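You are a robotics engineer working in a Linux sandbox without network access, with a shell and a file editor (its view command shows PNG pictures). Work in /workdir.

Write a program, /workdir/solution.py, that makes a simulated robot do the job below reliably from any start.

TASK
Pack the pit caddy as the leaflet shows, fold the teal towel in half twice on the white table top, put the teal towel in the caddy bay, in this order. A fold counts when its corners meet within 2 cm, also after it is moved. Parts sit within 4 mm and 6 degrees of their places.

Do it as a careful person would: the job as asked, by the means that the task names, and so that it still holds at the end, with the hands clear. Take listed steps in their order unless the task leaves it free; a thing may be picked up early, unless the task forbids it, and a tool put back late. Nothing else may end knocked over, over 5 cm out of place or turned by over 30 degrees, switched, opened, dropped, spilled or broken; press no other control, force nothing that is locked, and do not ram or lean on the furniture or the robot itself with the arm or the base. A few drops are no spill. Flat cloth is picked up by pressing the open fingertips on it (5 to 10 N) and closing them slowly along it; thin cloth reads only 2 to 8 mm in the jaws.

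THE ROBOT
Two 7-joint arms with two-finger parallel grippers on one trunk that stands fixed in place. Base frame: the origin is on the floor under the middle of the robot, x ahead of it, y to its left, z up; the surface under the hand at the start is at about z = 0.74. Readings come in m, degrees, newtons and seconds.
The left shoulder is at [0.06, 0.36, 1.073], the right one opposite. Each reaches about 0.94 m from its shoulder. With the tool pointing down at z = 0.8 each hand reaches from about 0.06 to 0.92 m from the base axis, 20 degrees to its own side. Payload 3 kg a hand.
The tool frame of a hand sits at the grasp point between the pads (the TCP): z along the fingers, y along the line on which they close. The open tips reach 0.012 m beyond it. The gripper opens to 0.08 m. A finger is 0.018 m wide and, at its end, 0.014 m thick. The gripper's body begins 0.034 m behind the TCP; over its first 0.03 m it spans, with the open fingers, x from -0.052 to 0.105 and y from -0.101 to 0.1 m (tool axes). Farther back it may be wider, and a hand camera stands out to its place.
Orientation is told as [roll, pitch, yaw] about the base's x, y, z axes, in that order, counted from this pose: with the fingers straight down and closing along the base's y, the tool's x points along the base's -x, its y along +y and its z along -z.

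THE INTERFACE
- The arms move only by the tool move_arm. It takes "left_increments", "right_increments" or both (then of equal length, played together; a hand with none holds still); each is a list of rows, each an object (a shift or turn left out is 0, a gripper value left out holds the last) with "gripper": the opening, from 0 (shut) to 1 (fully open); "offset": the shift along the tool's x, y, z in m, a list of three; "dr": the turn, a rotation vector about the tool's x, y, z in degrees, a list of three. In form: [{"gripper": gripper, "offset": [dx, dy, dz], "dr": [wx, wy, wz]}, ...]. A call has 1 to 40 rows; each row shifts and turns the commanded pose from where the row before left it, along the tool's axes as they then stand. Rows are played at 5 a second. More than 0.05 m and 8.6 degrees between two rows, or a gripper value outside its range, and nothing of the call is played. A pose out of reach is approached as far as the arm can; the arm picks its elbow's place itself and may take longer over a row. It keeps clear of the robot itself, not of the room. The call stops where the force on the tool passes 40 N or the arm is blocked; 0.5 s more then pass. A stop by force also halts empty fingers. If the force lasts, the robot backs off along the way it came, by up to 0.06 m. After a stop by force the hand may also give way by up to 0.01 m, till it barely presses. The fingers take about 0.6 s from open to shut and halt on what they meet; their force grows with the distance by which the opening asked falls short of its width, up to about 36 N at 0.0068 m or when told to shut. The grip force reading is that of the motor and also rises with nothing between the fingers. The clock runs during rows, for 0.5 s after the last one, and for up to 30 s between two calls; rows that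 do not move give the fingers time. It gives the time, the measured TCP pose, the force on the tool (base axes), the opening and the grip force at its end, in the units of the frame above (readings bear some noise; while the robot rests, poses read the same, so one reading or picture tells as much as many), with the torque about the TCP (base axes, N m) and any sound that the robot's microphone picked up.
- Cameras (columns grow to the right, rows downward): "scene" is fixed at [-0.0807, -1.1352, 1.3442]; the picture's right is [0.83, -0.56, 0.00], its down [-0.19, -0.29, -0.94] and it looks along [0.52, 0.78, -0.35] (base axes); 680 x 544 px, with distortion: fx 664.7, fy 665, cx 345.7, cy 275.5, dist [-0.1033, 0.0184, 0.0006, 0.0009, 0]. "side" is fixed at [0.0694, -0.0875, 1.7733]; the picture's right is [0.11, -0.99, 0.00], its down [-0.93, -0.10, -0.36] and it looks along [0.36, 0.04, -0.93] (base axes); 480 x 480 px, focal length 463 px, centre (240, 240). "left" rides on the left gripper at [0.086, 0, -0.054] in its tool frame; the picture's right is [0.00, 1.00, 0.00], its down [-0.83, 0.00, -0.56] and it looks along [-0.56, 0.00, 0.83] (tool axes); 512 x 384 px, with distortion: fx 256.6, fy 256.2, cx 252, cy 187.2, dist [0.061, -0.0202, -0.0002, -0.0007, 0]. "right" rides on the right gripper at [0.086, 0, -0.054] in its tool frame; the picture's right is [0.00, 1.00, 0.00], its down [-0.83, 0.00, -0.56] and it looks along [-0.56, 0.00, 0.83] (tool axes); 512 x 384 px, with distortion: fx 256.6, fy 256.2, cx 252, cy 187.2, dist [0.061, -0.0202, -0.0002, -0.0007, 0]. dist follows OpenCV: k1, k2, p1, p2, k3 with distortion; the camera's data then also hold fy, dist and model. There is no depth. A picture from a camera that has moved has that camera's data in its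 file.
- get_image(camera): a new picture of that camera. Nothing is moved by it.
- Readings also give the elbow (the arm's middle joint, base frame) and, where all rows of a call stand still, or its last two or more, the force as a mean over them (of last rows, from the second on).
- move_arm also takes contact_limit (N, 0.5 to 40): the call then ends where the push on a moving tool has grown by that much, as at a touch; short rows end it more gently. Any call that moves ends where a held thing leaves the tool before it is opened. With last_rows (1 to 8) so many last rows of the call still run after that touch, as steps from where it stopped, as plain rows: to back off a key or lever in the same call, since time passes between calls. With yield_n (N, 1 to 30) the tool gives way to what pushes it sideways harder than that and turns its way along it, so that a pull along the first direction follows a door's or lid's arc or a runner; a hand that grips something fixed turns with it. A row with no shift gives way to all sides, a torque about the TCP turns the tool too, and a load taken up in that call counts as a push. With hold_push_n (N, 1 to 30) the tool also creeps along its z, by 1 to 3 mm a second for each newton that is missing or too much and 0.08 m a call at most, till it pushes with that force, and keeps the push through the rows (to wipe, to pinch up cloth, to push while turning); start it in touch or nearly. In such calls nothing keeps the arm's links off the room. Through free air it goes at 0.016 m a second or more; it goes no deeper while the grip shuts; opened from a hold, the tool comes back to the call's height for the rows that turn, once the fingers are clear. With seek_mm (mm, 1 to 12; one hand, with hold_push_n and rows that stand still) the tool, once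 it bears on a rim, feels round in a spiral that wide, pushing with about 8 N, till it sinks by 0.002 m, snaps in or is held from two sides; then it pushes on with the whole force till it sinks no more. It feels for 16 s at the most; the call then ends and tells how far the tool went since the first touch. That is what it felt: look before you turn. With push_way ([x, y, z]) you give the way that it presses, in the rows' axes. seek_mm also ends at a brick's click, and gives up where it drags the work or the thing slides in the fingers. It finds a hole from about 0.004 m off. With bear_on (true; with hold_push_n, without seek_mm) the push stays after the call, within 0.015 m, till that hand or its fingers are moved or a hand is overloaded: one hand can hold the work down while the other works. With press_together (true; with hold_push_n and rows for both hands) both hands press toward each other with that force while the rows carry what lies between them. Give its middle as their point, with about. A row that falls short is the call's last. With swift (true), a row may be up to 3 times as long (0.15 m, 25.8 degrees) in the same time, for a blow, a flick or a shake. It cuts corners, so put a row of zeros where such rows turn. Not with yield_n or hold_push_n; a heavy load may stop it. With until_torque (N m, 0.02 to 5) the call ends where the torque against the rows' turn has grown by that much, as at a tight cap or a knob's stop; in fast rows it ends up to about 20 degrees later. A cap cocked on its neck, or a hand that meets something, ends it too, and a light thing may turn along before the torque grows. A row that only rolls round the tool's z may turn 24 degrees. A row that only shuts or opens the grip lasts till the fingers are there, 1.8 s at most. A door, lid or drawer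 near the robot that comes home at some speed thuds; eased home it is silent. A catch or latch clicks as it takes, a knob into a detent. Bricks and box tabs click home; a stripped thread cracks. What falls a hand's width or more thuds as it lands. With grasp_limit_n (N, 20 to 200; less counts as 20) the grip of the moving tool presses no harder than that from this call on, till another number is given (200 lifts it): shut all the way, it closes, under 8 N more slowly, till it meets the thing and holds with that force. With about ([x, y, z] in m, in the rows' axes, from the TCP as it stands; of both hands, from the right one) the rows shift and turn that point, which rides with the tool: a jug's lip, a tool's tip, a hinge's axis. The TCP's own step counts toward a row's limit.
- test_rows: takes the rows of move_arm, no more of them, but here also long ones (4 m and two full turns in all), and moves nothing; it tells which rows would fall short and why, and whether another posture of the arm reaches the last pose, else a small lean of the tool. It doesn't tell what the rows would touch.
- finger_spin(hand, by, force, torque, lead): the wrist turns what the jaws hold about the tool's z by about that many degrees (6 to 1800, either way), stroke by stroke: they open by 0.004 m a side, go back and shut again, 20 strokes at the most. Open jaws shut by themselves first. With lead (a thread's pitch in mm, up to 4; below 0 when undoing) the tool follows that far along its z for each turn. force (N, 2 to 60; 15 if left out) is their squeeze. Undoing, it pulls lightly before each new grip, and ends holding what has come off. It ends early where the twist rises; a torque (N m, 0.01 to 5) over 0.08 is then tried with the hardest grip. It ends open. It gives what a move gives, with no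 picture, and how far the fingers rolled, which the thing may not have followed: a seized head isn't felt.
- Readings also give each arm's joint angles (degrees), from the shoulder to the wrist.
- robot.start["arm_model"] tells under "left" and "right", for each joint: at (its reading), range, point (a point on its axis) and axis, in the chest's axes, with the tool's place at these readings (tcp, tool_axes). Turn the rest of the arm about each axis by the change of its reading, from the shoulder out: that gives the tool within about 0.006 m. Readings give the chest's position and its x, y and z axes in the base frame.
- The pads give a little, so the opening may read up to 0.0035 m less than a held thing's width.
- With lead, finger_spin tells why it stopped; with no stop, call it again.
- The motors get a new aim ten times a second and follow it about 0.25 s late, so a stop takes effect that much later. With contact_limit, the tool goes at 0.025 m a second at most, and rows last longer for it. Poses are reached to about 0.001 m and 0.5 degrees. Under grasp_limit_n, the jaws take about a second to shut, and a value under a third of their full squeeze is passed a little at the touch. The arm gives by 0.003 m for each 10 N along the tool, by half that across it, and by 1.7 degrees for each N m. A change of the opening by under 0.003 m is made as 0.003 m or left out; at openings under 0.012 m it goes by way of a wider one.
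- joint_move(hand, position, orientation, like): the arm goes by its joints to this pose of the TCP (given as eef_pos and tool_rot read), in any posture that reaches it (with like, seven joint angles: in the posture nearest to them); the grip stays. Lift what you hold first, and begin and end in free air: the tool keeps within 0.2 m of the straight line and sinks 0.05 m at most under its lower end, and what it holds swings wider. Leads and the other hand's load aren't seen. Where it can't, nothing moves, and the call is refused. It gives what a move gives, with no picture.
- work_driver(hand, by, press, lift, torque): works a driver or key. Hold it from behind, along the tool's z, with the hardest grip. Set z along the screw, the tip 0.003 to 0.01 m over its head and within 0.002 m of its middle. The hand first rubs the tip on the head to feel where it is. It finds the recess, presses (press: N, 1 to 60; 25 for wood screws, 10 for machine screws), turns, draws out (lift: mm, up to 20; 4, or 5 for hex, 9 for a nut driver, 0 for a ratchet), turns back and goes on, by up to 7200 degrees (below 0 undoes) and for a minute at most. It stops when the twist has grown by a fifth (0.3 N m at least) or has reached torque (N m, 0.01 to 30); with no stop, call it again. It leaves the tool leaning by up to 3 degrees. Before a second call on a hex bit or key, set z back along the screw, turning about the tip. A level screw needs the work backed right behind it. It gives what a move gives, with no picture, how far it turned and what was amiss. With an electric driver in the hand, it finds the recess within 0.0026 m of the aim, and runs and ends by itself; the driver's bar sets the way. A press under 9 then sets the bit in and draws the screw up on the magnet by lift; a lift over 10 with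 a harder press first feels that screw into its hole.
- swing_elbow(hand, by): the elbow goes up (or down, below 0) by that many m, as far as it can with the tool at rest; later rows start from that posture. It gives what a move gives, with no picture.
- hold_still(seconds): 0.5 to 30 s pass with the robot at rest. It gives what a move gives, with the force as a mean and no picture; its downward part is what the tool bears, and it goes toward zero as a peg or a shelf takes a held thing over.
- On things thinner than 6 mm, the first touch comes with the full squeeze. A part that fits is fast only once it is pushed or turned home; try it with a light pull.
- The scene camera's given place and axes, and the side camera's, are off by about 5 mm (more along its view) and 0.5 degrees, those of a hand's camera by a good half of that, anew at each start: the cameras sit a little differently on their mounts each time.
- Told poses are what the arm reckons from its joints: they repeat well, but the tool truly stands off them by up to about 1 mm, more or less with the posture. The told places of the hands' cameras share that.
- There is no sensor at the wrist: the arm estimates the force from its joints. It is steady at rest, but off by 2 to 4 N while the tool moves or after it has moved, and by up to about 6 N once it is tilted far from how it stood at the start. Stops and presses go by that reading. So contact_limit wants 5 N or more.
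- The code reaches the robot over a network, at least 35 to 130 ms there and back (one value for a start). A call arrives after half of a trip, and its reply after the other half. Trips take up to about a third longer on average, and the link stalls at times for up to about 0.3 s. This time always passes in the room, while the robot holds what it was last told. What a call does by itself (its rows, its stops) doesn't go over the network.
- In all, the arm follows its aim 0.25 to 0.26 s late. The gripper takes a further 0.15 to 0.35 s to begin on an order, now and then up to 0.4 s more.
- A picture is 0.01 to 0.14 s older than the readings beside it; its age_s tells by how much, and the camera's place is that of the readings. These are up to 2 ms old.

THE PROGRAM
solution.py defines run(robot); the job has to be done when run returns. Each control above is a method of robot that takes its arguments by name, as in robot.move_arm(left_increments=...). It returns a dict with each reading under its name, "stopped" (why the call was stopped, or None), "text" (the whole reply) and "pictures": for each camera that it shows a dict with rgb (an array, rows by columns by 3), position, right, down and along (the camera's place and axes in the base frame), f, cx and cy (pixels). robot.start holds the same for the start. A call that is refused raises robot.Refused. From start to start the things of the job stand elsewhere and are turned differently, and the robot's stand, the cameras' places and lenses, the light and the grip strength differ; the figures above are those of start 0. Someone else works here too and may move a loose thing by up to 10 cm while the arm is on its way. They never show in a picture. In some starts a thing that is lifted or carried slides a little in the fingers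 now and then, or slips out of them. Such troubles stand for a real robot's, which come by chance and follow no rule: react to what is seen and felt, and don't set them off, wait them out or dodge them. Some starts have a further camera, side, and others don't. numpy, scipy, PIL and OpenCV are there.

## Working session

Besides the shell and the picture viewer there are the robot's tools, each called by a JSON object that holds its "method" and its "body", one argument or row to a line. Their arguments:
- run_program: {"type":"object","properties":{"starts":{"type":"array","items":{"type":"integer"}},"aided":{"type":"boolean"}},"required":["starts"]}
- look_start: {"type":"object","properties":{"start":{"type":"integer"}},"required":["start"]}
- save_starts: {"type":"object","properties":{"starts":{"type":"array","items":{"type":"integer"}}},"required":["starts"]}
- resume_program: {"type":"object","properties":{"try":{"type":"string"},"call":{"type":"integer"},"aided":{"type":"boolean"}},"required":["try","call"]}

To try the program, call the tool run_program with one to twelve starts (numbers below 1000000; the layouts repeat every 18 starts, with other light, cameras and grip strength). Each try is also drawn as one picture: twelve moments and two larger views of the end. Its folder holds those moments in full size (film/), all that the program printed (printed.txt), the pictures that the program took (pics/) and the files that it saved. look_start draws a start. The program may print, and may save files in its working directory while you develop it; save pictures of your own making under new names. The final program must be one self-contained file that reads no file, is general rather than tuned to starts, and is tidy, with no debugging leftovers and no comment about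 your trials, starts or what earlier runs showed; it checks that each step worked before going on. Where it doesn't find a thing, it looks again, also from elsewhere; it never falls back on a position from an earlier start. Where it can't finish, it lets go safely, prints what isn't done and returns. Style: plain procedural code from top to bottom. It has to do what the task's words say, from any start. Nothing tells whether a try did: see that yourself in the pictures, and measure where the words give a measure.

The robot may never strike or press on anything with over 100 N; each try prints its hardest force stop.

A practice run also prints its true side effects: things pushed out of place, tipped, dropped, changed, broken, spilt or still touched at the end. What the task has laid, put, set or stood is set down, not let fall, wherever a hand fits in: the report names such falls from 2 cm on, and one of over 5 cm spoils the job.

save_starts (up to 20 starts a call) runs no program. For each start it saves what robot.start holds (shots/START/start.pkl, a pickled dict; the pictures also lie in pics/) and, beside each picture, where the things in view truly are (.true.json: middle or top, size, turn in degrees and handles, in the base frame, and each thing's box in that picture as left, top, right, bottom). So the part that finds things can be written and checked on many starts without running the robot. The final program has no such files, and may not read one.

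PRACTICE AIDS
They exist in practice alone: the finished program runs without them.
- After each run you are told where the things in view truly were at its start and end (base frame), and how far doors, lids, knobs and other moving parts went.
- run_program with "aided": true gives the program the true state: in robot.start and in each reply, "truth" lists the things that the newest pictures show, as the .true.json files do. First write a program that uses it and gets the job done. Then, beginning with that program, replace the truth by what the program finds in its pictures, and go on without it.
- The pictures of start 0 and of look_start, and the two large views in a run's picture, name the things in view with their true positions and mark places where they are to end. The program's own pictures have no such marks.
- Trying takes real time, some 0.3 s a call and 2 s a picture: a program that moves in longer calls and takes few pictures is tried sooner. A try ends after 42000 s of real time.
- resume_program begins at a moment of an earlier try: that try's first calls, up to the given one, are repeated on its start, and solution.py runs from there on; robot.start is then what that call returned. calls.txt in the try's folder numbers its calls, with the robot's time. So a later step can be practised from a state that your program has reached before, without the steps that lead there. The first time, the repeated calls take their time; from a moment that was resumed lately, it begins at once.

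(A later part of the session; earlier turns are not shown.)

```bash
cd /workdir && cat src/i_towel.py
```

```text
# ---------------------------------------------------------------- handling the towel

NIP_OPENING, NIP_PUSH, FINGERTIP = 0.045, 5.5, np.array([0.018, 0.014, 0.012])
FLAP = 0.038  # A hem is scooped up with one fingertip beside it and the other one this far in.
NIP_PITCHES = (-15, 12)
STROKE_ROLL = 1.2  # A stroking hand leans by this much, so that its outer finger only skims the cloth.
MOST_ASKEW = 105  # The line between the hands may turn this far before the arms cross.


def fingertips_down(spot, yaw, pitch):
    """The poses at which the lowest line of the fingertips lies on the table, midway over the spot."""
    spot, yaw, pitch = np.asarray(spot, float), np.asarray(yaw, float), np.asarray(pitch, float)
    edge, (cos, sin) = np.sign(pitch) * FINGERTIP[0] / 2, np.moveaxis(direction(pitch), -1, 0)
    place = spot - direction(yaw) * (edge * cos - FINGERTIP[2] * sin)[..., None]
    height = state["table"] + FINGERTIP[2] * cos + edge * sin
    return np.stack(np.broadcast_arrays(place[..., 0], place[..., 1], height, 0.0, pitch, yaw), -1)


def abreast(goals, starts=None):
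    """Ways to the goals on which two hands swing round each other, so that neither crosses the other's place."""
    ways = {hand: segment((starts or state["aim"])[hand], goal, 5) for hand, goal in goals.items()}
    if len(goals) == 2:
        middles, gaps = (ways["left"] + ways["right"])[:, :2] / 2, (ways["left"] - ways["right"])[[0, -1], :2]
        halves = direction(90 + segment(*wrap(heading(gaps) - 90), 5)) * segment(*length(gaps), 5)[:, None] / 2
        for hand in goals:
            ways[hand][:, :2] = middles + SIDE[hand] * halves
    return {hand: way[1:] for hand, way in ways.items()}


def corner_nips(hand, corner, facing):
    """Poses for pinching a corner, with the hand facing about that way.

    A flat corner is scooped up from outside. Where the cloth lies in folds, the fingers close across
    the tip, so that they catch nothing else.
    """
    if corner["flat"]:
        closings = heading(corner["inward"]) + np.array([-44, 0, 44]) * (1 if corner["square"] else 0.6)
        spots = corner["tip"] + 0.017 * corner["inward"] + direction(closings) * (FLAP - NIP_OPENING / 2 - 0.012)
    else:
        closings = heading(corner["inward"]) + np.array([65, 90, 115])
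        spots = np.tile(corner["tip"] + 0.026 * corner["inward"], (3, 1))
    yaws = wrist_yaw(hand, spots, facing + wrap(closings - 90 - facing, 180))[0]
    return np.vstack([fingertips_down(spots, yaws, pitch) for pitch in NIP_PITCHES])


def cramped(hand, spots):
    """From 0 to 1, how near these spots are to the shoulder, where the arm presses less gently."""
    return ramp(length(spots[..., :2] - SHOULDERS[hand][:2]), 0.53, 0.35)


def can_nip(hand, pose):
    return pose[0] > state["front"] + 0.03 and length(pose[:2] - SHOULDERS[hand][:2]) > 0.34


def make_way(robot, hands):
    """Takes the other hand to its resting place if only one is to work."""
    if len(hands) == 1:
        hop(robot, {OTHER[hand]: rest_pose(OTHER[hand]) for hand in hands}, opening=0.08)


def free_hands(poses, cloud, opening=NIP_OPENING, margin=0.012):
    return all(clearance(raised(pose, 0.003), opening, cloud) > margin for pose in poses)


def nip(robot, poses, inward=None):
    """Presses the open fingertips on the cloth, pinches it up and takes them off the table.

    Given the way from a hem into the cloth, the inner finger stays put and the outer one goes the whole way.
    """
    def rise(by):
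        move(robot, {hand: [raised(state["aim"][hand], by)] for hand in poses})

    def rows(hand):
        width = state["width"][hand]
        count = int(np.ceil(width / 0.005 - 0.1))
        slide = 0 if inward is None else np.sign(tool_axes(poses[hand])[:2, 1] @ inward) * width / count / 2
        closing = [{"gripper": float(opening / 0.08), "offset": [0, float(slide), 0]}
                   for opening in np.linspace(width, 0, count + 1)[1:]]
        return [{}] * 3 + closing + [{}]

    if move(robot, {hand: [raised(pose, 0.03)] for hand, pose in poses.items()}, step=0.03):
        return False
    trust_readings(*poses)
    if move(robot, {hand: [raised(pose, 0.005)] for hand, pose in poses.items()}, contact_limit=8) == "out of reach":
        return False
    down = unit(sum(-UP @ tool_axes(pose) for pose in poses.values()))
    reply = robot.move_arm(**{hand + "_increments": rows(hand) for hand in poses},
                           hold_push_n=NIP_PUSH, push_way=down.tolist(), grasp_limit_n=200)
    note(reply, exact=poses)
    if reply["stopped"]:
        rise(0.002)
        note(robot.move_arm(**{hand + "_increments": [{"gripper": 0.0}] for hand in poses}))
    rise(0.006)
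    return all(map(has_cloth, poses))


def has_cloth(hand, layers=1):
    """Whether at least so many layers of cloth lie between the fingers."""
    return {1: 0.0007, 3: 0.00255, 4: 0.003}[layers] < state["width"][hand] < 0.03


def leave_cloth(robot, hands, opening=0.06):
    if hands:
        note(robot.move_arm(**{hand + "_increments": [{"gripper": opening / 0.08}] for hand in hands}))
        move(robot, {hand: [raised(state["aim"][hand], 0.06)] for hand in hands}, step=0.02)


def take_cloth(robot, poses, scoops):
    """Pinches the cloth with each hand at its pose; lets go again unless all of them get hold of it.

    A scooped hem that reads thick is only wedged between the fingers, and is taken anew.
    """
    for hand, pose in poses.items():
        for thickest in (0.007 if hand in scoops else 1, 1, 1):
            if nip(robot, {hand: pose}) and state["width"][hand] < thickest:
                break
            leave_cloth(robot, [hand], NIP_OPENING)
        else:
            leave_cloth(robot, list(poses))
            return False
    return True


def pair_merit(outline, first, second):
    """How much it promises to lift the towel by these two points of its outline.

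    The ends of a side are best, those of a long one once the towel is fairly open. The ends of a
    diagonal lead nowhere, and neither does the same span over and over, unless it is a whole long side.
    """
    gap = length(second - first)
    beside = (outline - first) @ left_of(unit(second - first))
    is_side = ramp(min(beside.max(), -beside.min()), 0.06, 0.015) * ramp(gap, 0.42, 0.395)
    diagonal = ramp(gap / length(outline[::5, None] - outline[::5]).max(), 0.85, 1)
    is_long = ramp(gap, 0.3, 0.365)
    repeats = sum(abs(gap - old) < 0.04 for old in state["spans"][-3:]) * (gap < TOWEL_LONG - 0.025)
    promise = is_side * (1 - 0.8 * diagonal) * (1 + 1.5 * is_long * ramp(area_of(outline), 0.06, 0.08))
    return (0.01 + 0.29 * ramp(area_of(outline), 0.09, 0.07) + promise) * 0.45 ** repeats * ramp(gap, 0.06, 0.2)


def inner_spots(outline):
    spots = lattice(*map(span, outline.min(axis=0), outline.max(axis=0), (0.025, 0.025)))
    return spots[[cv2.pointPolygonTest(np.float32(outline), spot, True) > 0.006 for spot in spots.tolist()]]


def ground_at(spot):
    """How far over the table cloth lies here."""
    return CADDY_FLOOR * (np.abs(caddy_spots(spot)) < CADDY_HALF).all()


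def plan_lift(robot, outline, corners):
    """Chooses two corners to lift the towel by, or else one, or else any spot; returns each hand's corner and pose.

    A little chance is mixed in, so that a choice that leads nowhere isn't made over and over.
    """
    plans, cloud = [], obstacles()
    corners = [(corner, corner["score"] * state["dice"].uniform(0.75, 1.25)) for corner in corners[:7]]
    for (left, left_score), (right, right_score) in permutations(corners, 2):
        gap = left["tip"] - right["tip"]
        if length(gap) > 0.17 and abs(wrap(heading(gap) - 90)) < MOST_ASKEW:
            facings, picks = {"left": heading(-gap), "right": heading(gap)}, dict(zip(HANDS, (left, right)))
            poses = {hand: corner_nips(hand, picks[hand], facings[hand])[order]
                     for hand, order in zip(HANDS, lattice(range(6), range(6)).T)}
            loads = effort({hand: np.stack([poses[hand], raised(poses[hand], 0.12)], 1) for hand in HANDS}, apart=0.12)
            square = sum(direction(2 * (poses[hand][:, 5] - facings[hand]))[:, 0] for hand in HANDS)
            ease = (0.66 + 0.17 * square) * (1 - 0.2 * sum(cramped(hand, poses[hand]) for hand in HANDS))
            merits = left_score * right_score * pair_merit(outline, left["tip"], right["tip"]) * ease
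            plans += [(merits[k], loads[k], picks, {hand: poses[hand][k] for hand in HANDS}) for k in range(len(loads))]
    for hand, (corner, score), facing in product(HANDS, corners, (-90, 90)):
        plans += [(0.012 * score, effort({hand: np.array([pose, raised(pose, 0.12)])}), {hand: corner}, {hand: pose})
                  for pose in corner_nips(hand, corner, facing)]
    for hand, spot, yaw, pitch in product(HANDS, inner_spots(outline), (-90, 0, 90), NIP_PITCHES):
        pose = raised(fingertips_down(spot, state["caddy"][2] + yaw, pitch), ground_at(spot))
        plans.append((1e-7 / length(spot - corners[0][0]["tip"]), effort({hand: pose[None]}), {}, {hand: pose}))
    tests = Counter()
    for _, load, picks, poses in sorted(plans, key=lambda plan: -plan[0] * (1 - 0.35 * plan[1])):
        handy = load < 1 and all(can_nip(hand, pose) for hand, pose in poses.items())
        sort = (bool(picks), *poses)
        if handy and tests[sort] < 12 and free_hands(poses.values(), cloud):
            tests[sort] += 1
            make_way(robot, poses)
            if can_approach(robot, poses):
                return picks, poses
    return {}, {}


def approach(poses, height=0.26):
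    """The ways on which the hands, from high over the table, come to hover over these poses."""
    ways = abreast({hand: at_height(pose, height) for hand, pose in poses.items()})
    return {hand: np.array([*ways[hand], raised(pose, 0.12)]) for hand, pose in poses.items()}


def can_approach(robot, poses, height=0.26):
    ways = approach(poses, height)
    return effort(ways) < 1.15 and in_reach(robot, {hand: [*ways[hand], raised(poses[hand], 0.003)] for hand in poses})


# Hanging cloth is laid along a course: how far the hands have travelled, and how high the fingertips are.
# A frame tells where: the place at which the hands' middle ends, the heading square to the line between
# the hands, and the lead, which is 1 if they travel along that heading and -1 if against it.

def travel(frames):
    return direction(frames[..., 2]) * frames[..., 3:]


def free_frames(headings, leads, depth, width):
    """The frames in which cloth of this size lands on the bare table, with a cost for lack of room."""
    x, y = state["walls"] - ROOM
    frames = lattice(span(x - 0.14, x + 0.31, 0.025), span(y - 0.66, y - 0.16, 0.025), headings, leads)
    rim = lattice(np.linspace(-depth, 0.04, 5), np.linspace(-width / 2, width / 2, 5))
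    ahead = travel(frames)[:, None]
    room = room_at(frames[:, None, :2] + ahead * rim[:, :1] + left_of(ahead) * rim[:, 1:]).min(axis=1)
    return frames[room > 0.01], 4 * np.maximum(0.08 - room[room > 0.01], 0)


def lay_ways(frames, pitches, spacing, course):
    ahead, ways = travel(frames)[:, None], {}
    for hand, pitch in pitches.items():
        spots = (frames[:, None, :2] + ahead * (course[:, :1] - course[-1, 0])
                 + left_of(direction(frames[:, 2:3])) * SIDE[hand] * spacing / 2)
        yaw = wrist_yaw(hand, frames, frames[:, 2] - 90 * SIDE[hand])[0]
        ways[hand] = fingertips_down(spots, yaw[:, None], pitch) + course[:, 1:] * np.eye(6)[2]
        ways[hand][..., :2] = spots
    return ways


def rate_lays(frames, costs, hands, spacing, course, tilts=(NIP_PITCHES, NIP_PITCHES), apart=0.09):
    """The frames that the arms can manage, each with its cost and the hands' ways."""
    lays = []
    for pitches in lattice(*tilts[:len(hands)]) if len(frames) else ():
        ways = lay_ways(frames, dict(zip(hands, pitches)), spacing, course)
        idle = {hand: np.broadcast_to(state["aim"][hand], (len(frames), len(course), 6)) for hand in HANDS}
        loads = effort({**idle, **ways}, apart)
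        lays += [(costs[k] + max(loads[k], 0.3) - 0.002 * sum(pitches), frames[k],
                  {hand: ways[hand][k] for hand in ways}) for k in np.flatnonzero(loads < 1.1)]
    return lays


def reach_lay(robot, lays):
    """Takes the hanging cloth to the start of the best lay that is free and in reach; returns the ways on, or None."""
    cloud, tried = obstacles(), []
    for _, frame, ways in sorted(lays, key=lambda lay: lay[0])[:1500]:
        if len(tried) > 14 or any(length((frame - other) * [1, 1, 0.003, 1]) < 0.04 for other in tried):
            continue
        if all(free_hands(way[::-1], cloud) for way in ways.values()):
            tried.append(frame)
            lead_in = abreast({hand: way[0] for hand, way in ways.items()})
            here = {hand: state["aim"][hand][None] for hand in ways}
            if (effort(lead_in) < max(effort(here), effort(ways), 0.95) + 0.2
                    and in_reach(robot, {hand: [*lead_in[hand], *way[1:]] for hand, way in ways.items()})):
                state.update(way=travel(frame), towel=frame[:2].copy())
                return None if move(robot, lead_in, step=0.02) else {hand: way[1:] for hand, way in ways.items()}
    return None


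def give_up(robot):
    """Lowers whatever cloth the hands hold to the table and leaves it there."""
    hands = [hand for hand in HANDS if has_cloth(hand)]
    for height in np.arange(0.03, SAFE_HEIGHT, 0.03) if hands else ():
        lowered = {hand: [at_height(state["aim"][hand], height)] for hand in hands}
        if all(free_hands(way, obstacles()) for way in lowered.values()):
            move(robot, lowered, step=0.02)
            state["towel"] = np.mean([state["aim"][hand][:2] for hand in hands], axis=0)
            break
    leave_cloth(robot, hands)
    state.update(folds=0, way=np.zeros(2))


def lift(robot, hands, height):
    """Lifts the cloth gently; False if a hand has lost it."""
    move(robot, {hand: [at_height(state["aim"][hand], height)] for hand in hands}, step=0.018)
    return all(has_cloth(hand) for hand in hands)


def pull_taut(robot, widest):
    """Moves the hands apart till the cloth between them is straight; returns their distance."""
    def apart(by, **options):
        way = np.r_[unit((state["aim"]["left"] - state["aim"]["right"])[:2]), 0, 0, 0, 0]
        move(robot, {hand: [state["aim"][hand] + way * SIDE[hand] * by / 2] for hand in HANDS}, **options)

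    def spacing():
        return length((state["pose"]["left"] - state["pose"]["right"])[:2])

    apart(widest - spacing(), step=0.0035, contact_limit=5)
    apart(-0.008)
    return spacing()


def hang_out(robot, hands):
    """Holds the towel up over the middle of the free table; returns the hands that still have it and their distance."""
    if not lift(robot, hands, 0.2 if len(hands) == 2 else 0.36):
        return go_on_alone(robot, hands)
    gap = length((state["aim"]["left"] - state["aim"]["right"])[:2])
    half, height = (gap / 2 - 0.005, 0.4) if len(hands) == 2 else (0.05, 0.48)
    middle = np.array([0.48, state["walls"][1] - ROOM[1] - 0.42, state["table"] + height, 0, -15, 0])
    move(robot, abreast({hand: middle + SIDE[hand] * np.array([0, half, 0, 0, 0, -90]) for hand in hands}), step=0.03)
    spacing = pull_taut(robot, 0.46) if len(hands) == 2 and all(map(has_cloth, hands)) else 0.0
    return (hands, spacing) if all(map(has_cloth, hands)) else go_on_alone(robot, hands)


def go_on_alone(robot, hands):
    """Takes a hand that has lost the towel out of the way, and hangs the towel from the other one."""
    for hand in filter(has_cloth, hands):
        make_way(robot, [hand])
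        return hang_out(robot, [hand])
    return [], 0.0


def lift_towel(robot, outline, corners):
    """Lifts the towel by two corners, or else by one, and lets it hang.

    Returns the hands that hold it, their distance, and to which side of them the hem hangs out:
    from -2 to 2, with 1 for each flat corner whose flap points ahead.
    """
    picks, poses = plan_lift(robot, outline, corners)
    scoops, state["folds"] = [hand for hand in picks if picks[hand]["flat"]], 0
    if not poses or move(robot, approach(poses), opening=NIP_OPENING) or not take_cloth(robot, poses, scoops):
        return [], 0.0, 0.0
    if len(picks) == 2:
        state["spans"].append(length(picks["left"]["tip"] - picks["right"]["tip"]))
    hands, spacing = hang_out(robot, list(poses))
    flaps = [-SIDE[hand] * np.sign(picks[hand]["inward"] @ direction(poses[hand][5] + 90))
             * (1 if hand in scoops else 0.5) for hand in hands if picks]
    return hands, spacing, sum(flaps)


def pair_effort(first, second):
    """How hard it would be to pinch cloth at both of these places at once; from about 1 on it can't be done."""
    things, efforts = cKDTree(obstacles()), []
    for spots, pitches in product(((first, second), (second, first)), lattice(NIP_PITCHES, NIP_PITCHES)):
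        poses = {hand: fingertips_down(spot, wrist_yaw(hand, spot, heading(other - spot))[0], pitch)[:, None]
                 for hand, spot, other, pitch in zip(HANDS, spots, spots[::-1], pitches)}
        askew = np.abs(wrap(heading(spots[0] - spots[1]) - 90))
        troubles = [effort(poses, apart=0.11), (askew - 65) / (MOST_ASKEW - 65)]
        for hand, spot in zip(HANDS, spots):
            room = things.query(arm_points(hand, poses[hand])[:, 0, -3:], distance_upper_bound=0.1)[0].min(axis=1)
            troubles += [(0.1 - room) / 0.05, (0.07 - room_at(spot)) / 0.05, cramped(hand, spot)]
        efforts.append(np.max(troubles, axis=0) + 0.004 * sum(pitches - NIP_PITCHES[0]))
    return np.min(efforts, axis=0)


def flat_lays(hands, spacing, flaps, hang, share):
    """The ways of laying the hanging towel out, rated also by how well it can be taken next.

    Its lower end meets the table at a slant, so that it trails and isn't folded under.
    """
    release = 0.012 if abs(flaps) == 2 else 0.03
    course = np.array([[0, hang + 0.03], [0.08, hang - 0.02], [(hang + 0.05) * share, release]])
    headings = np.arange(-60, 61, 10) if spacing else np.arange(-180, 180, 15)
    frames, costs = free_frames(headings, [-1, 1], course[-1, 0] - 0.03, max(spacing + 0.05, 0.2))
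    lays = rate_lays(frames, costs + 0.3 * flaps ** 2 * (frames[:, 3] * flaps < 0), hands, spacing, course)
    frames = np.reshape([frame for _, frame, _ in lays], (-1, 4))
    held, back, aside = frames[:, :2], -hang * travel(frames), spacing / 2 * left_of(travel(frames))
    if spacing > TOWEL_SHORT:
        middle, end = (pair_effort(held + part * back + aside, held + part * back - aside) for part in (0.45, 1))
        later = np.maximum(middle, (middle + end) / 2)
    else:
        later = np.min([pair_effort(held + side * aside, held + side * aside + back) for side in (-1, 1)], axis=0)
    slack = (1 - share) * (14 if spacing > TOWEL_SHORT else 3)
    return [(cost + slack + 2 * max(load, 0.3), *rest) for (cost, *rest), load in zip(lays, later)]


def lay_flat(robot, hands, spacing, flaps):
    """Lays the hanging towel out on the table, at its full length if there is room."""
    hang = np.interp(spacing, [0, 0.1, 0.24, 0.35], [0.42, 0.36, 0.36, 0.24 if abs(flaps) == 2 else 0.255])
    for shares in ((1.0, 0.85), (0.6,)):
        ways = reach_lay(robot, [lay for share in shares for lay in flat_lays(hands, spacing, flaps, hang, share)])
        if ways and not move(robot, ways, step=0.014):
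            state["towel"] -= state["way"] * hang / 2
            return leave_cloth(robot, hands)
    give_up(robot)


def stroke(robot, hand, pose, outward):
    """Presses the shut fingertips on the cloth and opens them: one holds it down, the other skims outward over it."""
    side = float(np.sign(tool_axes(pose)[:2, 1] @ outward))
    pose = pose + [0, 0, 0, STROKE_ROLL * side, 0, 0]
    if hop(robot, {hand: raised(pose, 0.16)}, opening=0) or go(robot, hand, raised(pose, 0.025), step=0.03):
        return
    trust_readings(hand)
    go(robot, hand, raised(pose, 0.006), contact_limit=8)
    skim = [{"gripper": part, "offset": [0, side * 0.04 / 9, 0]} for part in np.linspace(0, 1, 10)[1:].tolist()]
    note(robot.move_arm(**{hand + "_increments": [{}] * 4 + skim + [{}]}, hold_push_n=5,
                        push_way=(-UP @ tool_axes(pose)).tolist()), exact=[hand])
    go(robot, hand, raised(state["aim"][hand], 0.16))


def smooth_corner(robot, tip, outward, reach):
    """Strokes a corner flat from so far inside it, if a hand gets there."""
    plans, cloud = [], obstacles()
    for hand, askew, back, side, pitch in product(HANDS, (0, -30, 30), (0, 0.02), (-90, 90), (0, -8, 8)):
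        way = direction(heading(outward) + askew)
        spot = tip - 0.01 * outward - (reach + back - 0.01) * way
        pose = raised(fingertips_down(spot, wrist_yaw(hand, spot, heading(way) + side)[0], pitch), ground_at(spot))
        poses = np.array([pose, pose + np.r_[0.04 * way, 0, 0, 0, 0]])
        load = effort({hand: poses})
        if load < 1.3 and can_nip(hand, pose):
            cost = max(load, 0.5) + 0.4 * cramped(hand, spot) + 0.02 * abs(pitch) + 0.007 * abs(askew) + 12 * back
            plans.append((cost + 0.0005 * abs(pose[5] - state["aim"][hand][5]), hand, poses, way))
    for _, hand, (pose, end), way in sorted(plans, key=lambda plan: plan[0]):
        if free_hands([pose], cloud, 0, 0.004) and free_hands([end], cloud, 0.08, 0.004):
            make_way(robot, [hand])
            if in_reach(robot, {hand: [raised(pose, 0.16), raised(pose, 0.003), raised(end, 0.003)]}):
                return stroke(robot, hand, pose, way)
```

```bash
cd /workdir && cat src/h_towel_see.py src/y_run.py src/a_base.py
```

```text
# ---------------------------------------------------------------- seeing the towel

TOWEL_LONG, TOWEL_SHORT = 0.389, 0.275
OUTLINE_GAP = 0.002
MOST_SHADE_STEP = 0.085


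def plan_view(views, name, low, high, gap, height=0.002):
    """A layer as seen from above on a level: one map for each view, NaN where it doesn't show."""
    xs, ys = np.arange(low[0], high[0], gap), np.arange(low[1], high[1], gap)
    cells = lattice(xs, ys, [state["table"] + height])
    return np.array([sample(layer(view, name), project(view, cells)).reshape(len(xs), len(ys)) for view in views])


def towel_outline(views, low, high, gap=0.001, height=0.002):
    """The outline of the teal patch that the views agree on, counterclockwise; or None."""
    teal = np.nan_to_num(np.fmin.reduce(plan_view(views, "teal", low, high, gap, height)))
    teal = cv2.morphologyEx(cv2.GaussianBlur(teal, (0, 0), 0.8), cv2.MORPH_CLOSE, np.ones((5, 5), np.uint8))
    patches, _ = cv2.findContours(np.uint8(teal > 0.45), cv2.RETR_EXTERNAL, cv2.CHAIN_APPROX_NONE)
    patch = max(patches, key=cv2.contourArea, default=None)
    if patch is None or cv2.contourArea(patch) * gap ** 2 < 0.001:
        return None
    line = ndimage.gaussian_filter1d(patch[:, 0, ::-1] * gap + np.asarray(low)[:2], 1.5, axis=0, mode="wrap")
    line = line[::int(np.sign(area_of(line)))]
    along = np.r_[0, np.cumsum(length(np.diff(line, axis=0)))]
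    return np.c_[tuple(np.interp(np.arange(0, along[-1], OUTLINE_GAP), along, line[:, k]) for k in (0, 1))]


def area_of(outline):
    return np.sum(outline[:, 0] * np.roll(outline[:, 1], -1) - outline[:, 1] * np.roll(outline[:, 0], -1)) / 2


def left_of(way):
    return np.asarray(way)[..., ::-1] * [-1, 1]


def straight_run(points):
    """The line along which these points set out: a point on it, its way, and how far they keep to it."""
    for count in range(8, min(len(points), 30), 2):
        middle = points[2:count].mean(axis=0)
        way = unit((points[2:count] - middle).T @ np.arange(count - 2))
        if count > 8 and np.abs((points[2:count] - middle) @ left_of(way)).max() > 0.0015:
            break
        line = middle, way, count * OUTLINE_GAP
    return line


def flatness(views, tip, inward):
    """How evenly the cloth is shaded behind a corner, from 0 (in folds) to 1 (flat)."""
    reach, aside = lattice(span(0.012, 0.065, 0.003), span(-25, 25, 5)).T
    points = np.c_[tip + reach[:, None] * direction(heading(inward) + aside), 0 * reach + state["table"] + 0.002]
    shades = [np.log(sample(cv2.GaussianBlur(layer(view, "bright"), (0, 0), 1), project(view, points)) + 0.001)
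              for view in views]
    return ramp(np.mean([shade.std() for shade in shades if np.isfinite(shade).all()] or 1), 0.12, 0.06)


def corners_of(outline, views):
    """The outline's pointed places, each with the odds of its being a corner of the towel, the likeliest first."""
    tiny, sharp, pointed, wide = (wrap(heading(np.roll(outline, -reach, axis=0) - outline)
                                       - heading(outline - np.roll(outline, reach, axis=0)))
                                  for reach in (4, 8, 20, 40))
    ahead = (outline - outline.mean(axis=0)) @ state["way"]
    odds = np.exp(1.3 * ramp(tiny, 20, 70) + 1.4 * ramp(pointed, 30, 120) + 0.011 * wide
                  + 28 * area_of(outline) - 6 * ahead - 3.6) * np.where(ahead > 0.02, 0.05 ** bool(state["folds"]), 1)
    corners = []
    for index in np.flatnonzero((sharp > 25) & (sharp == ndimage.maximum_filter1d(sharp, 21, mode="wrap"))):
        onward = np.roll(outline, -index, axis=0)
        (a, way_a, run_a), (b, way_b, run_b) = straight_run(onward), straight_run(np.roll(onward[::-1], 1, axis=0))
        angle = (heading(way_b) - heading(way_a)) % 360
        tip = a + way_a * np.linalg.lstsq(np.c_[way_a, -way_b], b - a, rcond=None)[0][0]
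        inward = direction(heading(way_a) + angle / 2)
        square = (np.exp(-((angle - 92) / 18) ** 2) * ramp(length(outline - tip).min(), 0.008, 0.004)
                  * (0.4 + 0.3 * ramp(run_a, 0.016, 0.05) + 0.3 * ramp(run_b, 0.016, 0.05))) > 0.25
        if not square:
            tip, inward = onward[0], left_of(unit(onward[12] - onward[-12]))
        corners.append({"tip": tip, "inward": inward, "square": square, "score": odds[index] / (1 + odds[index]),
                        "flat": flatness(views, tip, inward) > 0.4 and state["folds"] < 2})
    return sorted(corners, key=lambda corner: -corner["score"])


def rectangle_of(outline):
    """The four corners of the outline's straight sides, counterclockwise from a long side; and its worst stray."""
    corners = cv2.boxPoints(cv2.minAreaRect(np.float32(outline))).astype(float)
    corners = corners[::int(np.sign(area_of(corners)))]
    if length(corners[1] - corners[0]) < length(corners[2] - corners[1]):
        corners = np.roll(corners, 1, axis=0)
    for _ in range(3):
        normals = left_of(unit(np.roll(corners, -1, axis=0) - corners))
        off = dot(outline[:, None] - corners, normals)
        side = off.argmin(axis=1)
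        lines = [cv2.fitLine(np.float32(outline[side == k] * 1000), cv2.DIST_HUBER, 0, 0.01, 0.01).ravel()
                 for k in range(4) if np.sum(side == k) > 5]
        if len(lines) < 4:
            break
        corners = np.array([a[2:] + a[:2] * np.linalg.lstsq(np.c_[a[:2], -b[:2]], b[2:] - a[2:], rcond=None)[0][0]
                            for a, b in zip(np.roll(lines, 1, axis=0), lines)], float) / 1000
    missing = length(outline[:, None] - corners).min(axis=0).max()
    return corners, max(np.abs(off.min(axis=1)).max(), missing * 0.7)


def free_hems(outline, way):
    """The long hems that lie straight at their full length, each as its two ends, counterclockwise.

    A side that was held may be folded in, so only the one that trailed along this way counts,
    unless the towel shows its full width. The corners themselves may be curled.
    """
    corners, hems = rectangle_of(outline)[0], []
    for first, second in (corners[:2], corners[2:]):
        ahead = unit(second - first)
        along, depth = (outline - first) @ ahead, (outline - first) @ left_of(ahead)
        flanks = [along[(depth > 0.03) & (depth < 0.09) & (side * (along - TOWEL_LONG / 2) > 0)] for side in (-1, 1)]
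        if min(map(len, flanks)) < 20 or max(map(np.ptp, flanks)) > 0.02:
            continue
        start, end = map(np.median, flanks)
        base = depth[(depth < 0.1) & (along > start + 0.045) & (along < end - 0.045)]
        tucked = TOWEL_SHORT - np.median(depth[depth > 0.16].tolist() or 0)
        if (abs(end - start - TOWEL_LONG) < 0.018 and len(base) and np.abs(base).max() < 0.013
                and -0.02 < tucked < (0.1 if left_of(ahead) @ way > 0.7 else 0.022)):
            hems.append(first + np.outer([start, end], ahead))
    return hems


def flat_hem(outline, lack):
    """A hem from which the towel lies flat to beyond its middle, with at most this much lacking at any corner."""
    way = state["way"]
    for hem in sorted(free_hems(outline, way), key=lambda ends: ends.sum(axis=0) @ way):
        ahead = unit(hem[1] - hem[0])
        along, depth = (outline - hem.mean(axis=0)) @ ahead, (outline - hem[0]) @ left_of(ahead)
        flanks = np.abs(along[(depth > 0.02) & (depth < TOWEL_SHORT / 2 + 0.025)]) - length(hem[1] - hem[0]) / 2
        tucked = TOWEL_SHORT - np.median(depth[depth > 0.16])
        lacks = length(outline[:, None] - np.vstack([hem, tips_of(outline)[0]])).min(axis=0)
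        if (flanks.min() > -0.024 and flanks.max() < 0.015 and lacks.max() < lack
                and tucked < (0.068 if left_of(ahead) @ way > 0.7 else 0.008)):
            return tuple(hem)
    return None


def hem_corners(outline, hem):
    """The hem's ends as corners to scoop it up by, moved a little along it to where it isn't curled."""
    ahead = unit(hem[1] - hem[0])
    along = (outline[np.abs((outline - hem[0]) @ left_of(ahead)) < 0.008] - hem[0]) @ ahead
    tips = hem[0] + np.outer(np.clip([along.min(), along.max()], 0, length(hem[1] - hem[0])), ahead)
    return [{"tip": tip, "inward": unit(left_of(ahead) + side * ahead), "square": True, "flat": True, "score": 2.0}
            for tip, end, side in zip(tips, hem, (1, -1)) if length(tip - end) < 0.016]


def tips_of(outline):
    """Where the sides of the spread towel meet, counterclockwise from a long side, and how much cloth lacks at each."""
    corners, tips = rectangle_of(outline)[0], []
    for corner, *ends in zip(corners, np.roll(corners, 1, axis=0), np.roll(corners, -1, axis=0)):
        sides = unit(np.array(ends) - corner)
        spots = (outline - corner) @ np.linalg.pinv(sides)
        flanks = [spots[(np.abs(spots[:, 1 - k] - 0.045) < 0.02) & (spots[:, k] < 0.015), k] for k in (0, 1)]
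        tips.append(corner + [np.median(flank.tolist() or 0) for flank in flanks] @ sides)
    tips = np.array(tips)
    short = np.tile([TOWEL_LONG, TOWEL_SHORT], 2) - 0.009 - length(np.roll(tips, -1, axis=0) - tips)
    return tips, np.max([length(outline[:, None] - tips).min(axis=0), short, np.roll(short, 1)], axis=0)


def loop_of(outline, way, along, across, slack=0.010):
    """The middle and the outward way of the folded side that led along this way; None unless the fold is neat.

    Neat is a rectangle of about this size along that side and across it. If the corners of the
    layers don't meet, one layer stands out and the rectangle is too large or too ragged.
    """
    corners, stray = rectangle_of(outline)
    sides = np.roll(corners, -1, axis=0) - corners
    lead = (-left_of(unit(sides)) @ way).argmax()
    excess = length(np.roll(sides, -lead, axis=0)) - [along, across] * 2
    if stray > 0.024 or excess.max() > slack or excess.min() < -0.021:
        return None
    outward = unit(-left_of(sides[lead] - sides[lead - 2]))
    middle = corners.mean(axis=0)
    return middle + outward * ((corners[lead] + sides[lead] / 2 - middle) @ outward), outward


def rise_at(view, outline, tip):
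    """How high the cloth stands at this corner, judged by how much it hides from a camera that looks over it."""
    outward = left_of(unit(np.roll(outline, 4, axis=0) - np.roll(outline, -4, axis=0)))
    slant = dot(outline - view["at"][:2], outward) / (view["at"][2] - state["table"])
    spots = outline[(slant > 0.45) & (length(outline - outline[length(outline - tip).argmin()]) < 0.0095)]
    columns = [project(view, lattice([x], [y], state["table"] + np.arange(0, 0.04, 0.0005))) for x, y in spots]
    return 0.0005 * max((np.sum(sample(layer(view, "teal"), column) > 0.45) for column in columns), default=0)


def shade_step(view, outline, tip):
    """The sharpest step in shade behind this corner; the edge of a layer that is turned over makes one."""
    spots = tip + lattice(*[np.arange(-90, 91) * 0.001] * 2).reshape(181, 181, 2)
    cloth = cv2.fillPoly(np.zeros((181, 181), np.uint8), [np.int32((outline - tip)[:, ::-1] * 1000 + 90.5)], 1)
    bright = sample(layer(view, "bright"), project(view, np.insert(spots, 2, state["table"] + 0.004, axis=2)))
    steps = np.nan_to_num(ndimage.gaussian_gradient_magnitude(np.log(bright + 0.001), 1.6))
    return steps[(ndimage.distance_transform_edt(cloth) > 10) & (length(spots - tip) < 0.08)].max(initial=0)


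def roughness(views, outline, tip):
    """How far the layers stand up or fall short at this corner of the folded towel; endless if one is turned over."""
    if max(shade_step(view, outline, tip) for view in views) > MOST_SHADE_STEP:
        return np.inf
    slanting = max(views, key=lambda view: length(view["at"][:2] - tip) / (view["at"][2] - state["table"]))
    return max(rise_at(slanting, outline, tip) - ground_at(tip), length(outline - tip).min())


def edge_near(view, spot, outward):
    """The towel's edge where it is expected at this spot, as seen from near; None if it isn't there."""
    steps = np.arange(-0.025, 0.0251, 0.0005)
    spots = spot + steps[:, None, None] * outward + span(-0.015, 0.015, 0.003)[:, None] * left_of(outward)
    points = np.dstack([spots, np.full(spots.shape[:2], state["table"] + 0.003)])
    teal = np.nan_to_num(sample(layer(view, "teal"), project(view, points))) > 0.45
    if teal[:20].mean() < 0.7 or teal[-20:].mean() > 0.3:
        return None
    return spot + outward * np.median(steps[-1 - teal[::-1].argmax(axis=0)])


def work_area():
    """The low and high corner of the part of the table where the towel is looked for."""
    x, y = state["walls"] - ROOM
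    return np.array([state.get("front", x - 0.30), y - 0.95]), np.array([x + 0.48, y + 0.2])


def centre_of(outline):
    return (outline.min(axis=0) + outline.max(axis=0)) / 2


def front_edge(views):
    """Where the white table top begins."""
    x, y = state["walls"] - ROOM
    white = np.nan_to_num(plan_view(views, "white", [x - 0.3, y - 0.65], [x, y - 0.2], 0.002)).max(axis=0)
    return x - 0.294 + 0.002 * np.flatnonzero(white.mean(axis=1) < 0.3).max(initial=0)


def chart_table(robot):
    """Notes where the towel and the other heap of cloth lie, and how much room each spot of the table has."""
    x, y = state["walls"] - ROOM
    spots = (("right", 0.0, -0.88, 20), ("right", 0.1, -0.5, 5), ("left", 0.0, -0.3, 20))
    views = [look_from(robot, hand, np.array([x + ahead, y + aside, state["table"] + 0.36, 0, pitch, 0]))
             for hand, ahead, aside, pitch in spots]
    state.setdefault("front", front_edge(views))
    low, high = work_area()
    outline = towel_outline(views, low, high)
    if outline is None:
        raise Unfinished("the towel was not found, so it is not folded and not in the bay")
    state["towel"] = centre_of(outline)
    cells = lattice(np.arange(low[0], high[0], 0.01), np.arange(low[1], high[1], 0.01), [state["table"]])
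    state["heaps"] = {"shirt": heap_cloud(views, "yellow", cells[cells[:, 1] < y - 0.25], 0.10)}
    bare = np.nan_to_num([plan_view(views, name, low, high, 0.01) for name in ("white", "teal")]).max(axis=(0, 1))
    bare = ndimage.binary_closing(np.pad(bare > 0.4, 2), iterations=2)
    to_rim = ndimage.distance_transform_edt(bare)[2:-2, 2:-2] * 0.01 - 0.02
    to_things = cKDTree(obstacles()[:, :2]).query(cells[:, :2])[0].reshape(to_rim.shape)
    state["room"] = np.minimum(2 * to_rim, to_things)


def room_at(spots):
    return np.nan_to_num(sample(state["room"].T, (spots[..., :2] - work_area()[0]) / 0.01))


def stand_back(robot):
    """Takes the hands up and away from each other, and raises the elbows."""
    aims = state["aim"]
    apart = min(aims["left"][1] - aims["right"][1] - 0.34, 0)
    ways = {hand: [roomy(hand, np.r_[aims[hand][0], aims[hand][1] + share * apart * (hand == "right"),
                                     max(aims[hand][2], state["table"] + height), aims[hand][3:]])
                   for share, height in ((0.3, 0.16), (1, SAFE_HEIGHT))] for hand in HANDS}
    if move(robot, ways):
        for hand in HANDS[::-1] * 2:
            go(robot, hand, ways[hand][1], step=0.02)
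    for hand in HANDS:
        note(robot.swing_elbow(hand=hand, by=0.2))
    unwind(robot)


def see_towel(robot):
    """Looks at the towel from two sides; returns the views and its outline."""
    def vantage():
        return np.clip(state["towel"], [0.45, -0.4], [0.6, 0.15])

    for _ in range(3):
        stand_back(robot)
        x, y = vantage()
        poses = {hand: roomy(hand, [x - 0.09 * side, y + 0.145 * side, state["table"] + 0.36, 0, -3, -90 * side])
                 for hand, side in SIDE.items()}
        if move(robot, abreast(poses), opening=0.08):
            park(robot)
        views = [look(robot, hand) for hand in HANDS]
        outline = towel_outline(views, *work_area())
        if outline is None:
            chart_table(robot)
            continue
        state["towel"] = centre_of(outline)
        if abs(vantage()[1] - y) < max(0.26 - np.ptp(outline[:, 1]) / 2, 0.035):
            break
    if outline is None:
        raise Unfinished("the towel was not found, so it is not folded and not in the bay")
    return views, outline


def run(robot):
    state.update(aim={}, pose={}, width={}, mount={}, table=0.74, walls=np.ones(2), caddy=None, seats=make_seats(),
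                 parts=[], failed=[], heaps={}, folds=0, way=np.zeros(2), spans=[], dice=np.random.default_rng(0))
    note(robot.start)
    try:
        first_looks(robot)
        pack_caddy(robot)
        pack_towel(robot)
        check_caddy(robot)
    except Unfinished as trouble:
        print("Not done:", trouble)
    except robot.Refused as refusal:
        print("Not done: the job broke off because the robot refused a move:", refusal)
        give_up(robot)
    if state["caddy"] is not None:
        park(robot)
"""Pack the pit caddy, fold the teal towel twice and lay it in the caddy's bay.

Lengths are in metres and angles in degrees, in the robot's base frame. A pose is
[x, y, z, roll, pitch, yaw]. Heights of things are counted from the table top.
"""
from collections import Counter
from contextlib import suppress
from itertools import permutations, product

import cv2
import numpy as np
from scipy import ndimage
from scipy.spatial import cKDTree
from scipy.spatial.transform import Rotation

HANDS = ("left", "right")
UP = np.array([0.0, 0.0, 1.0])
TOOL_DOWN = np.diag([-1.0, 1.0, -1.0])

state = {}


class Unfinished(Exception):
    """Tells which step of the job could not be done."""


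# ---------------------------------------------------------------- geometry

def unit(v):
    v = np.asarray(v, float)
    return v / np.maximum(np.linalg.norm(v, axis=-1, keepdims=True), 1e-9)


def wrap(angle, period=360.0):
    return (angle + period / 2) % period - period / 2


def heading(v):
    v = np.asarray(v, float)
    return np.degrees(np.arctan2(v[..., 1], v[..., 0]))


def direction(angle):
    return np.stack([np.cos(np.radians(angle)), np.sin(np.radians(angle))], -1)


def length(v):
    return np.linalg.norm(v, axis=-1)


def dot(a, b):
    return np.sum(a * b, axis=-1)


def turn(yaw, pitch=0.0, roll=0.0):
    return Rotation.from_euler("xyz", [roll, pitch, yaw], degrees=True).as_matrix()


def tool_axes(pose):
    angles = np.asarray(pose, float)[..., 3:]
    turns = Rotation.from_euler("xyz", angles.reshape(-1, 3), degrees=True).as_matrix()
    return turns.reshape(angles.shape[:-1] + (3, 3)) @ TOOL_DOWN


def pose_from(position, axes):
    return np.r_[position, Rotation.from_matrix(axes @ TOOL_DOWN).as_euler("xyz", degrees=True)]


def segment(a, b, count):
    return np.linspace(np.asarray(a, float), np.asarray(b, float), count)


def arc(radius, height, first=0.0, last=360.0, count=40):
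    angles = np.radians(np.linspace(first, last, count, endpoint=last - first < 360))
    return np.c_[radius * np.cos(angles), radius * np.sin(angles), np.full(count, height)]


def lattice(*ranges):
    """All combinations of the given values, one to a row."""
    return np.stack(np.meshgrid(*ranges, indexing="ij"), -1).reshape(-1, len(ranges))
```

```bash
cd /workdir; tail -5 runs/108_start139/calls.txt; cat w/pl.py | head -70; grep -h "ROUGH\|STOWED" runs/10[0-6]_start*/log.txt | tail -80 | cut -c1-160
```

```text
2629 4958.5 s move_arm
2630 4961.2 s move_arm
2631 4963.8 s move_arm
2632 4963.9 s get_image
2633 4966.1 s move_arm
# plain-run analysis
import sys,json,glob,re,cv2,numpy as np
sys.path.insert(0,'/workdir'); import solution as S
np.set_printoptions(suppress=True,precision=3,linewidth=200)
S.state.update(table=.74,way=np.zeros(2),folds=0)
def calls(run): return {int(l.split()[0]):(float(l.split()[1]),l.split()[3]) for l in open('/workdir/runs/%s/calls.txt'%run)}
import functools
@functools.cache
def files(run):
    fs=sorted((int(m[1]),m[2]) for m in (re.search(r'(\d+)_(left|right).png',f) for f in glob.glob('/workdir/runs/%s/pics/*.png'%run)) if m and int(m[1]))
    return dict(zip([n for n,c in calls(run).items() if c[1]=='get_image'],fs))
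def view(run,n,hand=None,mount=None):
    b='/workdir/runs/%s/pics/%03d_%s'%(run,*files(run)[n]); p=json.load(open(b+'.json')); p['rgb']=cv2.imread(b+'.png')[:,:,::-1].copy()
    v=S.make_view(p,mount)
    A=np.array([[0,1,0],[-.83,0,-.56],[-.56,0,.83]]); A=S.unit(A); T=S.make_view(p)['axes'].T@A
    tcp=np.array(p['position'])-T@[.086,0,-.054]
    e=S.Rotation.from_matrix(T@np.diag([-1,1,-1])).as_euler('xyz',degrees=True)
    v['pose']=np.r_[tcp,e]; v['hidden']=S.finger_mask(v,v['pose'],.08); v['n']=n
    return v
def sees(run):
    c=calls(run); out=[]
    have={(n,f[1]) for n,f in files(run).items()}
    for n,h in sorted(have):
        if h=='left' and n>20:
            sw=[k for k in range(n-8,n) if c[k][1]=='swing_elbow' and c[k-1][1]=='swing_elbow' and all(c[j][1]!='get_image' for j in range(k,n))]
            if sw: out.append((n,c[n][0],'T' if (n+1,'right') in have else 'P'))
    return out
def plane_img(v, lo, hi, res=.001):
    P = np.stack(np.broadcast_arrays(np.arange(hi[0], lo[0], -res)[:, None], np.arange(hi[1], lo[1], -res)[None], .742), -1)
    uv = S.project(v, P).astype(np.float32)
    return np.uint8(255 * np.clip(cv2.remap(v["rgb"], uv[..., 0], uv[..., 1], cv2.INTER_CUBIC)[:, :, ::-1] * .7, 0, 1) ** .7).copy()
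def one(a):
    run,(n,t,k)=a
    vs=[view(run,n,'left')]+([view(run,n+1,'right')] if k=='T' else [])
    o=S.towel_outline(vs,np.array([.15,-.6]),np.array([.95,.65]))
    if o is None: return np.zeros((200,200,3),np.uint8),None
    mid=S.centre_of(o); im=plane_img(min(vs,key=lambda v:S.length(v['at'][:2]-mid)),mid-.26,mid+.26,.0013)
    im=cv2.resize(im,(200,200),interpolation=cv2.INTER_AREA)
    c,st=S.rectangle_of(o); L=S.length(np.roll(c,-1,0)-c)*1000
    cv2.putText(im,'%s %d %ds'%(k,n,t),(3,12),0,.42,(0,0,220),1)
    cv2.putText(im,'%d %d %d %d ~%d'%(*L,st*1000),(3,195),0,.4,(200,0,0),1)
    return im,o
if __name__=='__main__':
    from multiprocessing import Pool
    import pickle
    for s in sys.argv[1:]:
        run=s.replace('_','_start'); ss=sees(run)
        with Pool() as p: r=p.map(one,[(run,x) for x in ss])
        ims=[x[0] for x in r]; pickle.dump((ss,r),open('pl_%s.pkl'%s,'wb'))
        while len(ims)%10: ims.append(ims[0]*0)
        cv2.imwrite('m_%s.png'%s,np.vstack([np.hstack(ims[i:i+10]) for i in range(0,len(ims),10)])); print(s,len(ss))
1574 3023.9 STOWED False 0.01903
1778 3141.3 STOWED True 0.01269
 956 1525.8 STOWED False 0.02159
1207 2007.9 STOWED False 0.01688
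1524 2599.6 STOWED False 0.06313
1712 2866.6 STOWED True 0.01446
1720 3118.3 STOWED False 0.02435
1087 1866.4 STOWED False 0.06001
1482 2816.1 STOWED False 0.02142
1448 2405.9 STOWED False 0.02588
 613  901.6 STOWED True 0.009695
 618  959.6 STOWED True 0.0136
 715 1140.5 STOWED False 0.02218
 756 1234.0 STOWED False 0.01221
 974 1656.3 STOWED True 0.01269
 587  922.4 STOWED True 0.006782
1000 1643.3 STOWED False 0.03541
1689 3084.8 STOWED True 0.01253
1613 2941.7 STOWED False 0.1876
2159 3969.3 STOWED True 0.02105
 654 1051.4 STOWED True 0.01005
 688  972.0 STOWED True 0.008185
 984 1695.3 STOWED True 0.01237
 818 1273.2 STOWED False 0.05235
1275 2182.1 STOWED False 0.02198
 609  932.1 STOWED False 0.0582
 888 1466.5 STOWED False 0.02963
1236 2128.6 STOWED False 0.04969
1046 1567.5 STOWED True 0.0151
 779 1198.6 STOWED True 0.008367
 958 1515.2 STOWED False 0.02508
1298 2110.9 STOWED True 0.02198
 815 1148.1 STOWED True 0.009487
 602 1001.2 STOWED False 0.0172
1274 2016.8 STOWED True 0.01706
 909 1584.2 STOWED False 0.01863
1126 2005.5 STOWED False 0.02759
 955 1446.6 STOWED False 0.08783
1152 1780.6 STOWED False 0.0283
 663 1097.2 STOWED True 0.01179
1070 1531.6 STOWED False 0.09483
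1040 1806.4 STOWED True 0.01136
 727 1207.0 STOWED False 0.01723
1110 1929.9 STOWED False 0.02142
 715 1178.9 STOWED True 0.01334
 723 1143.0 STOWED True 0.014
 695 1092.5 STOWED False 0.01847
1016 1717.5 STOWED False 0.02283
```

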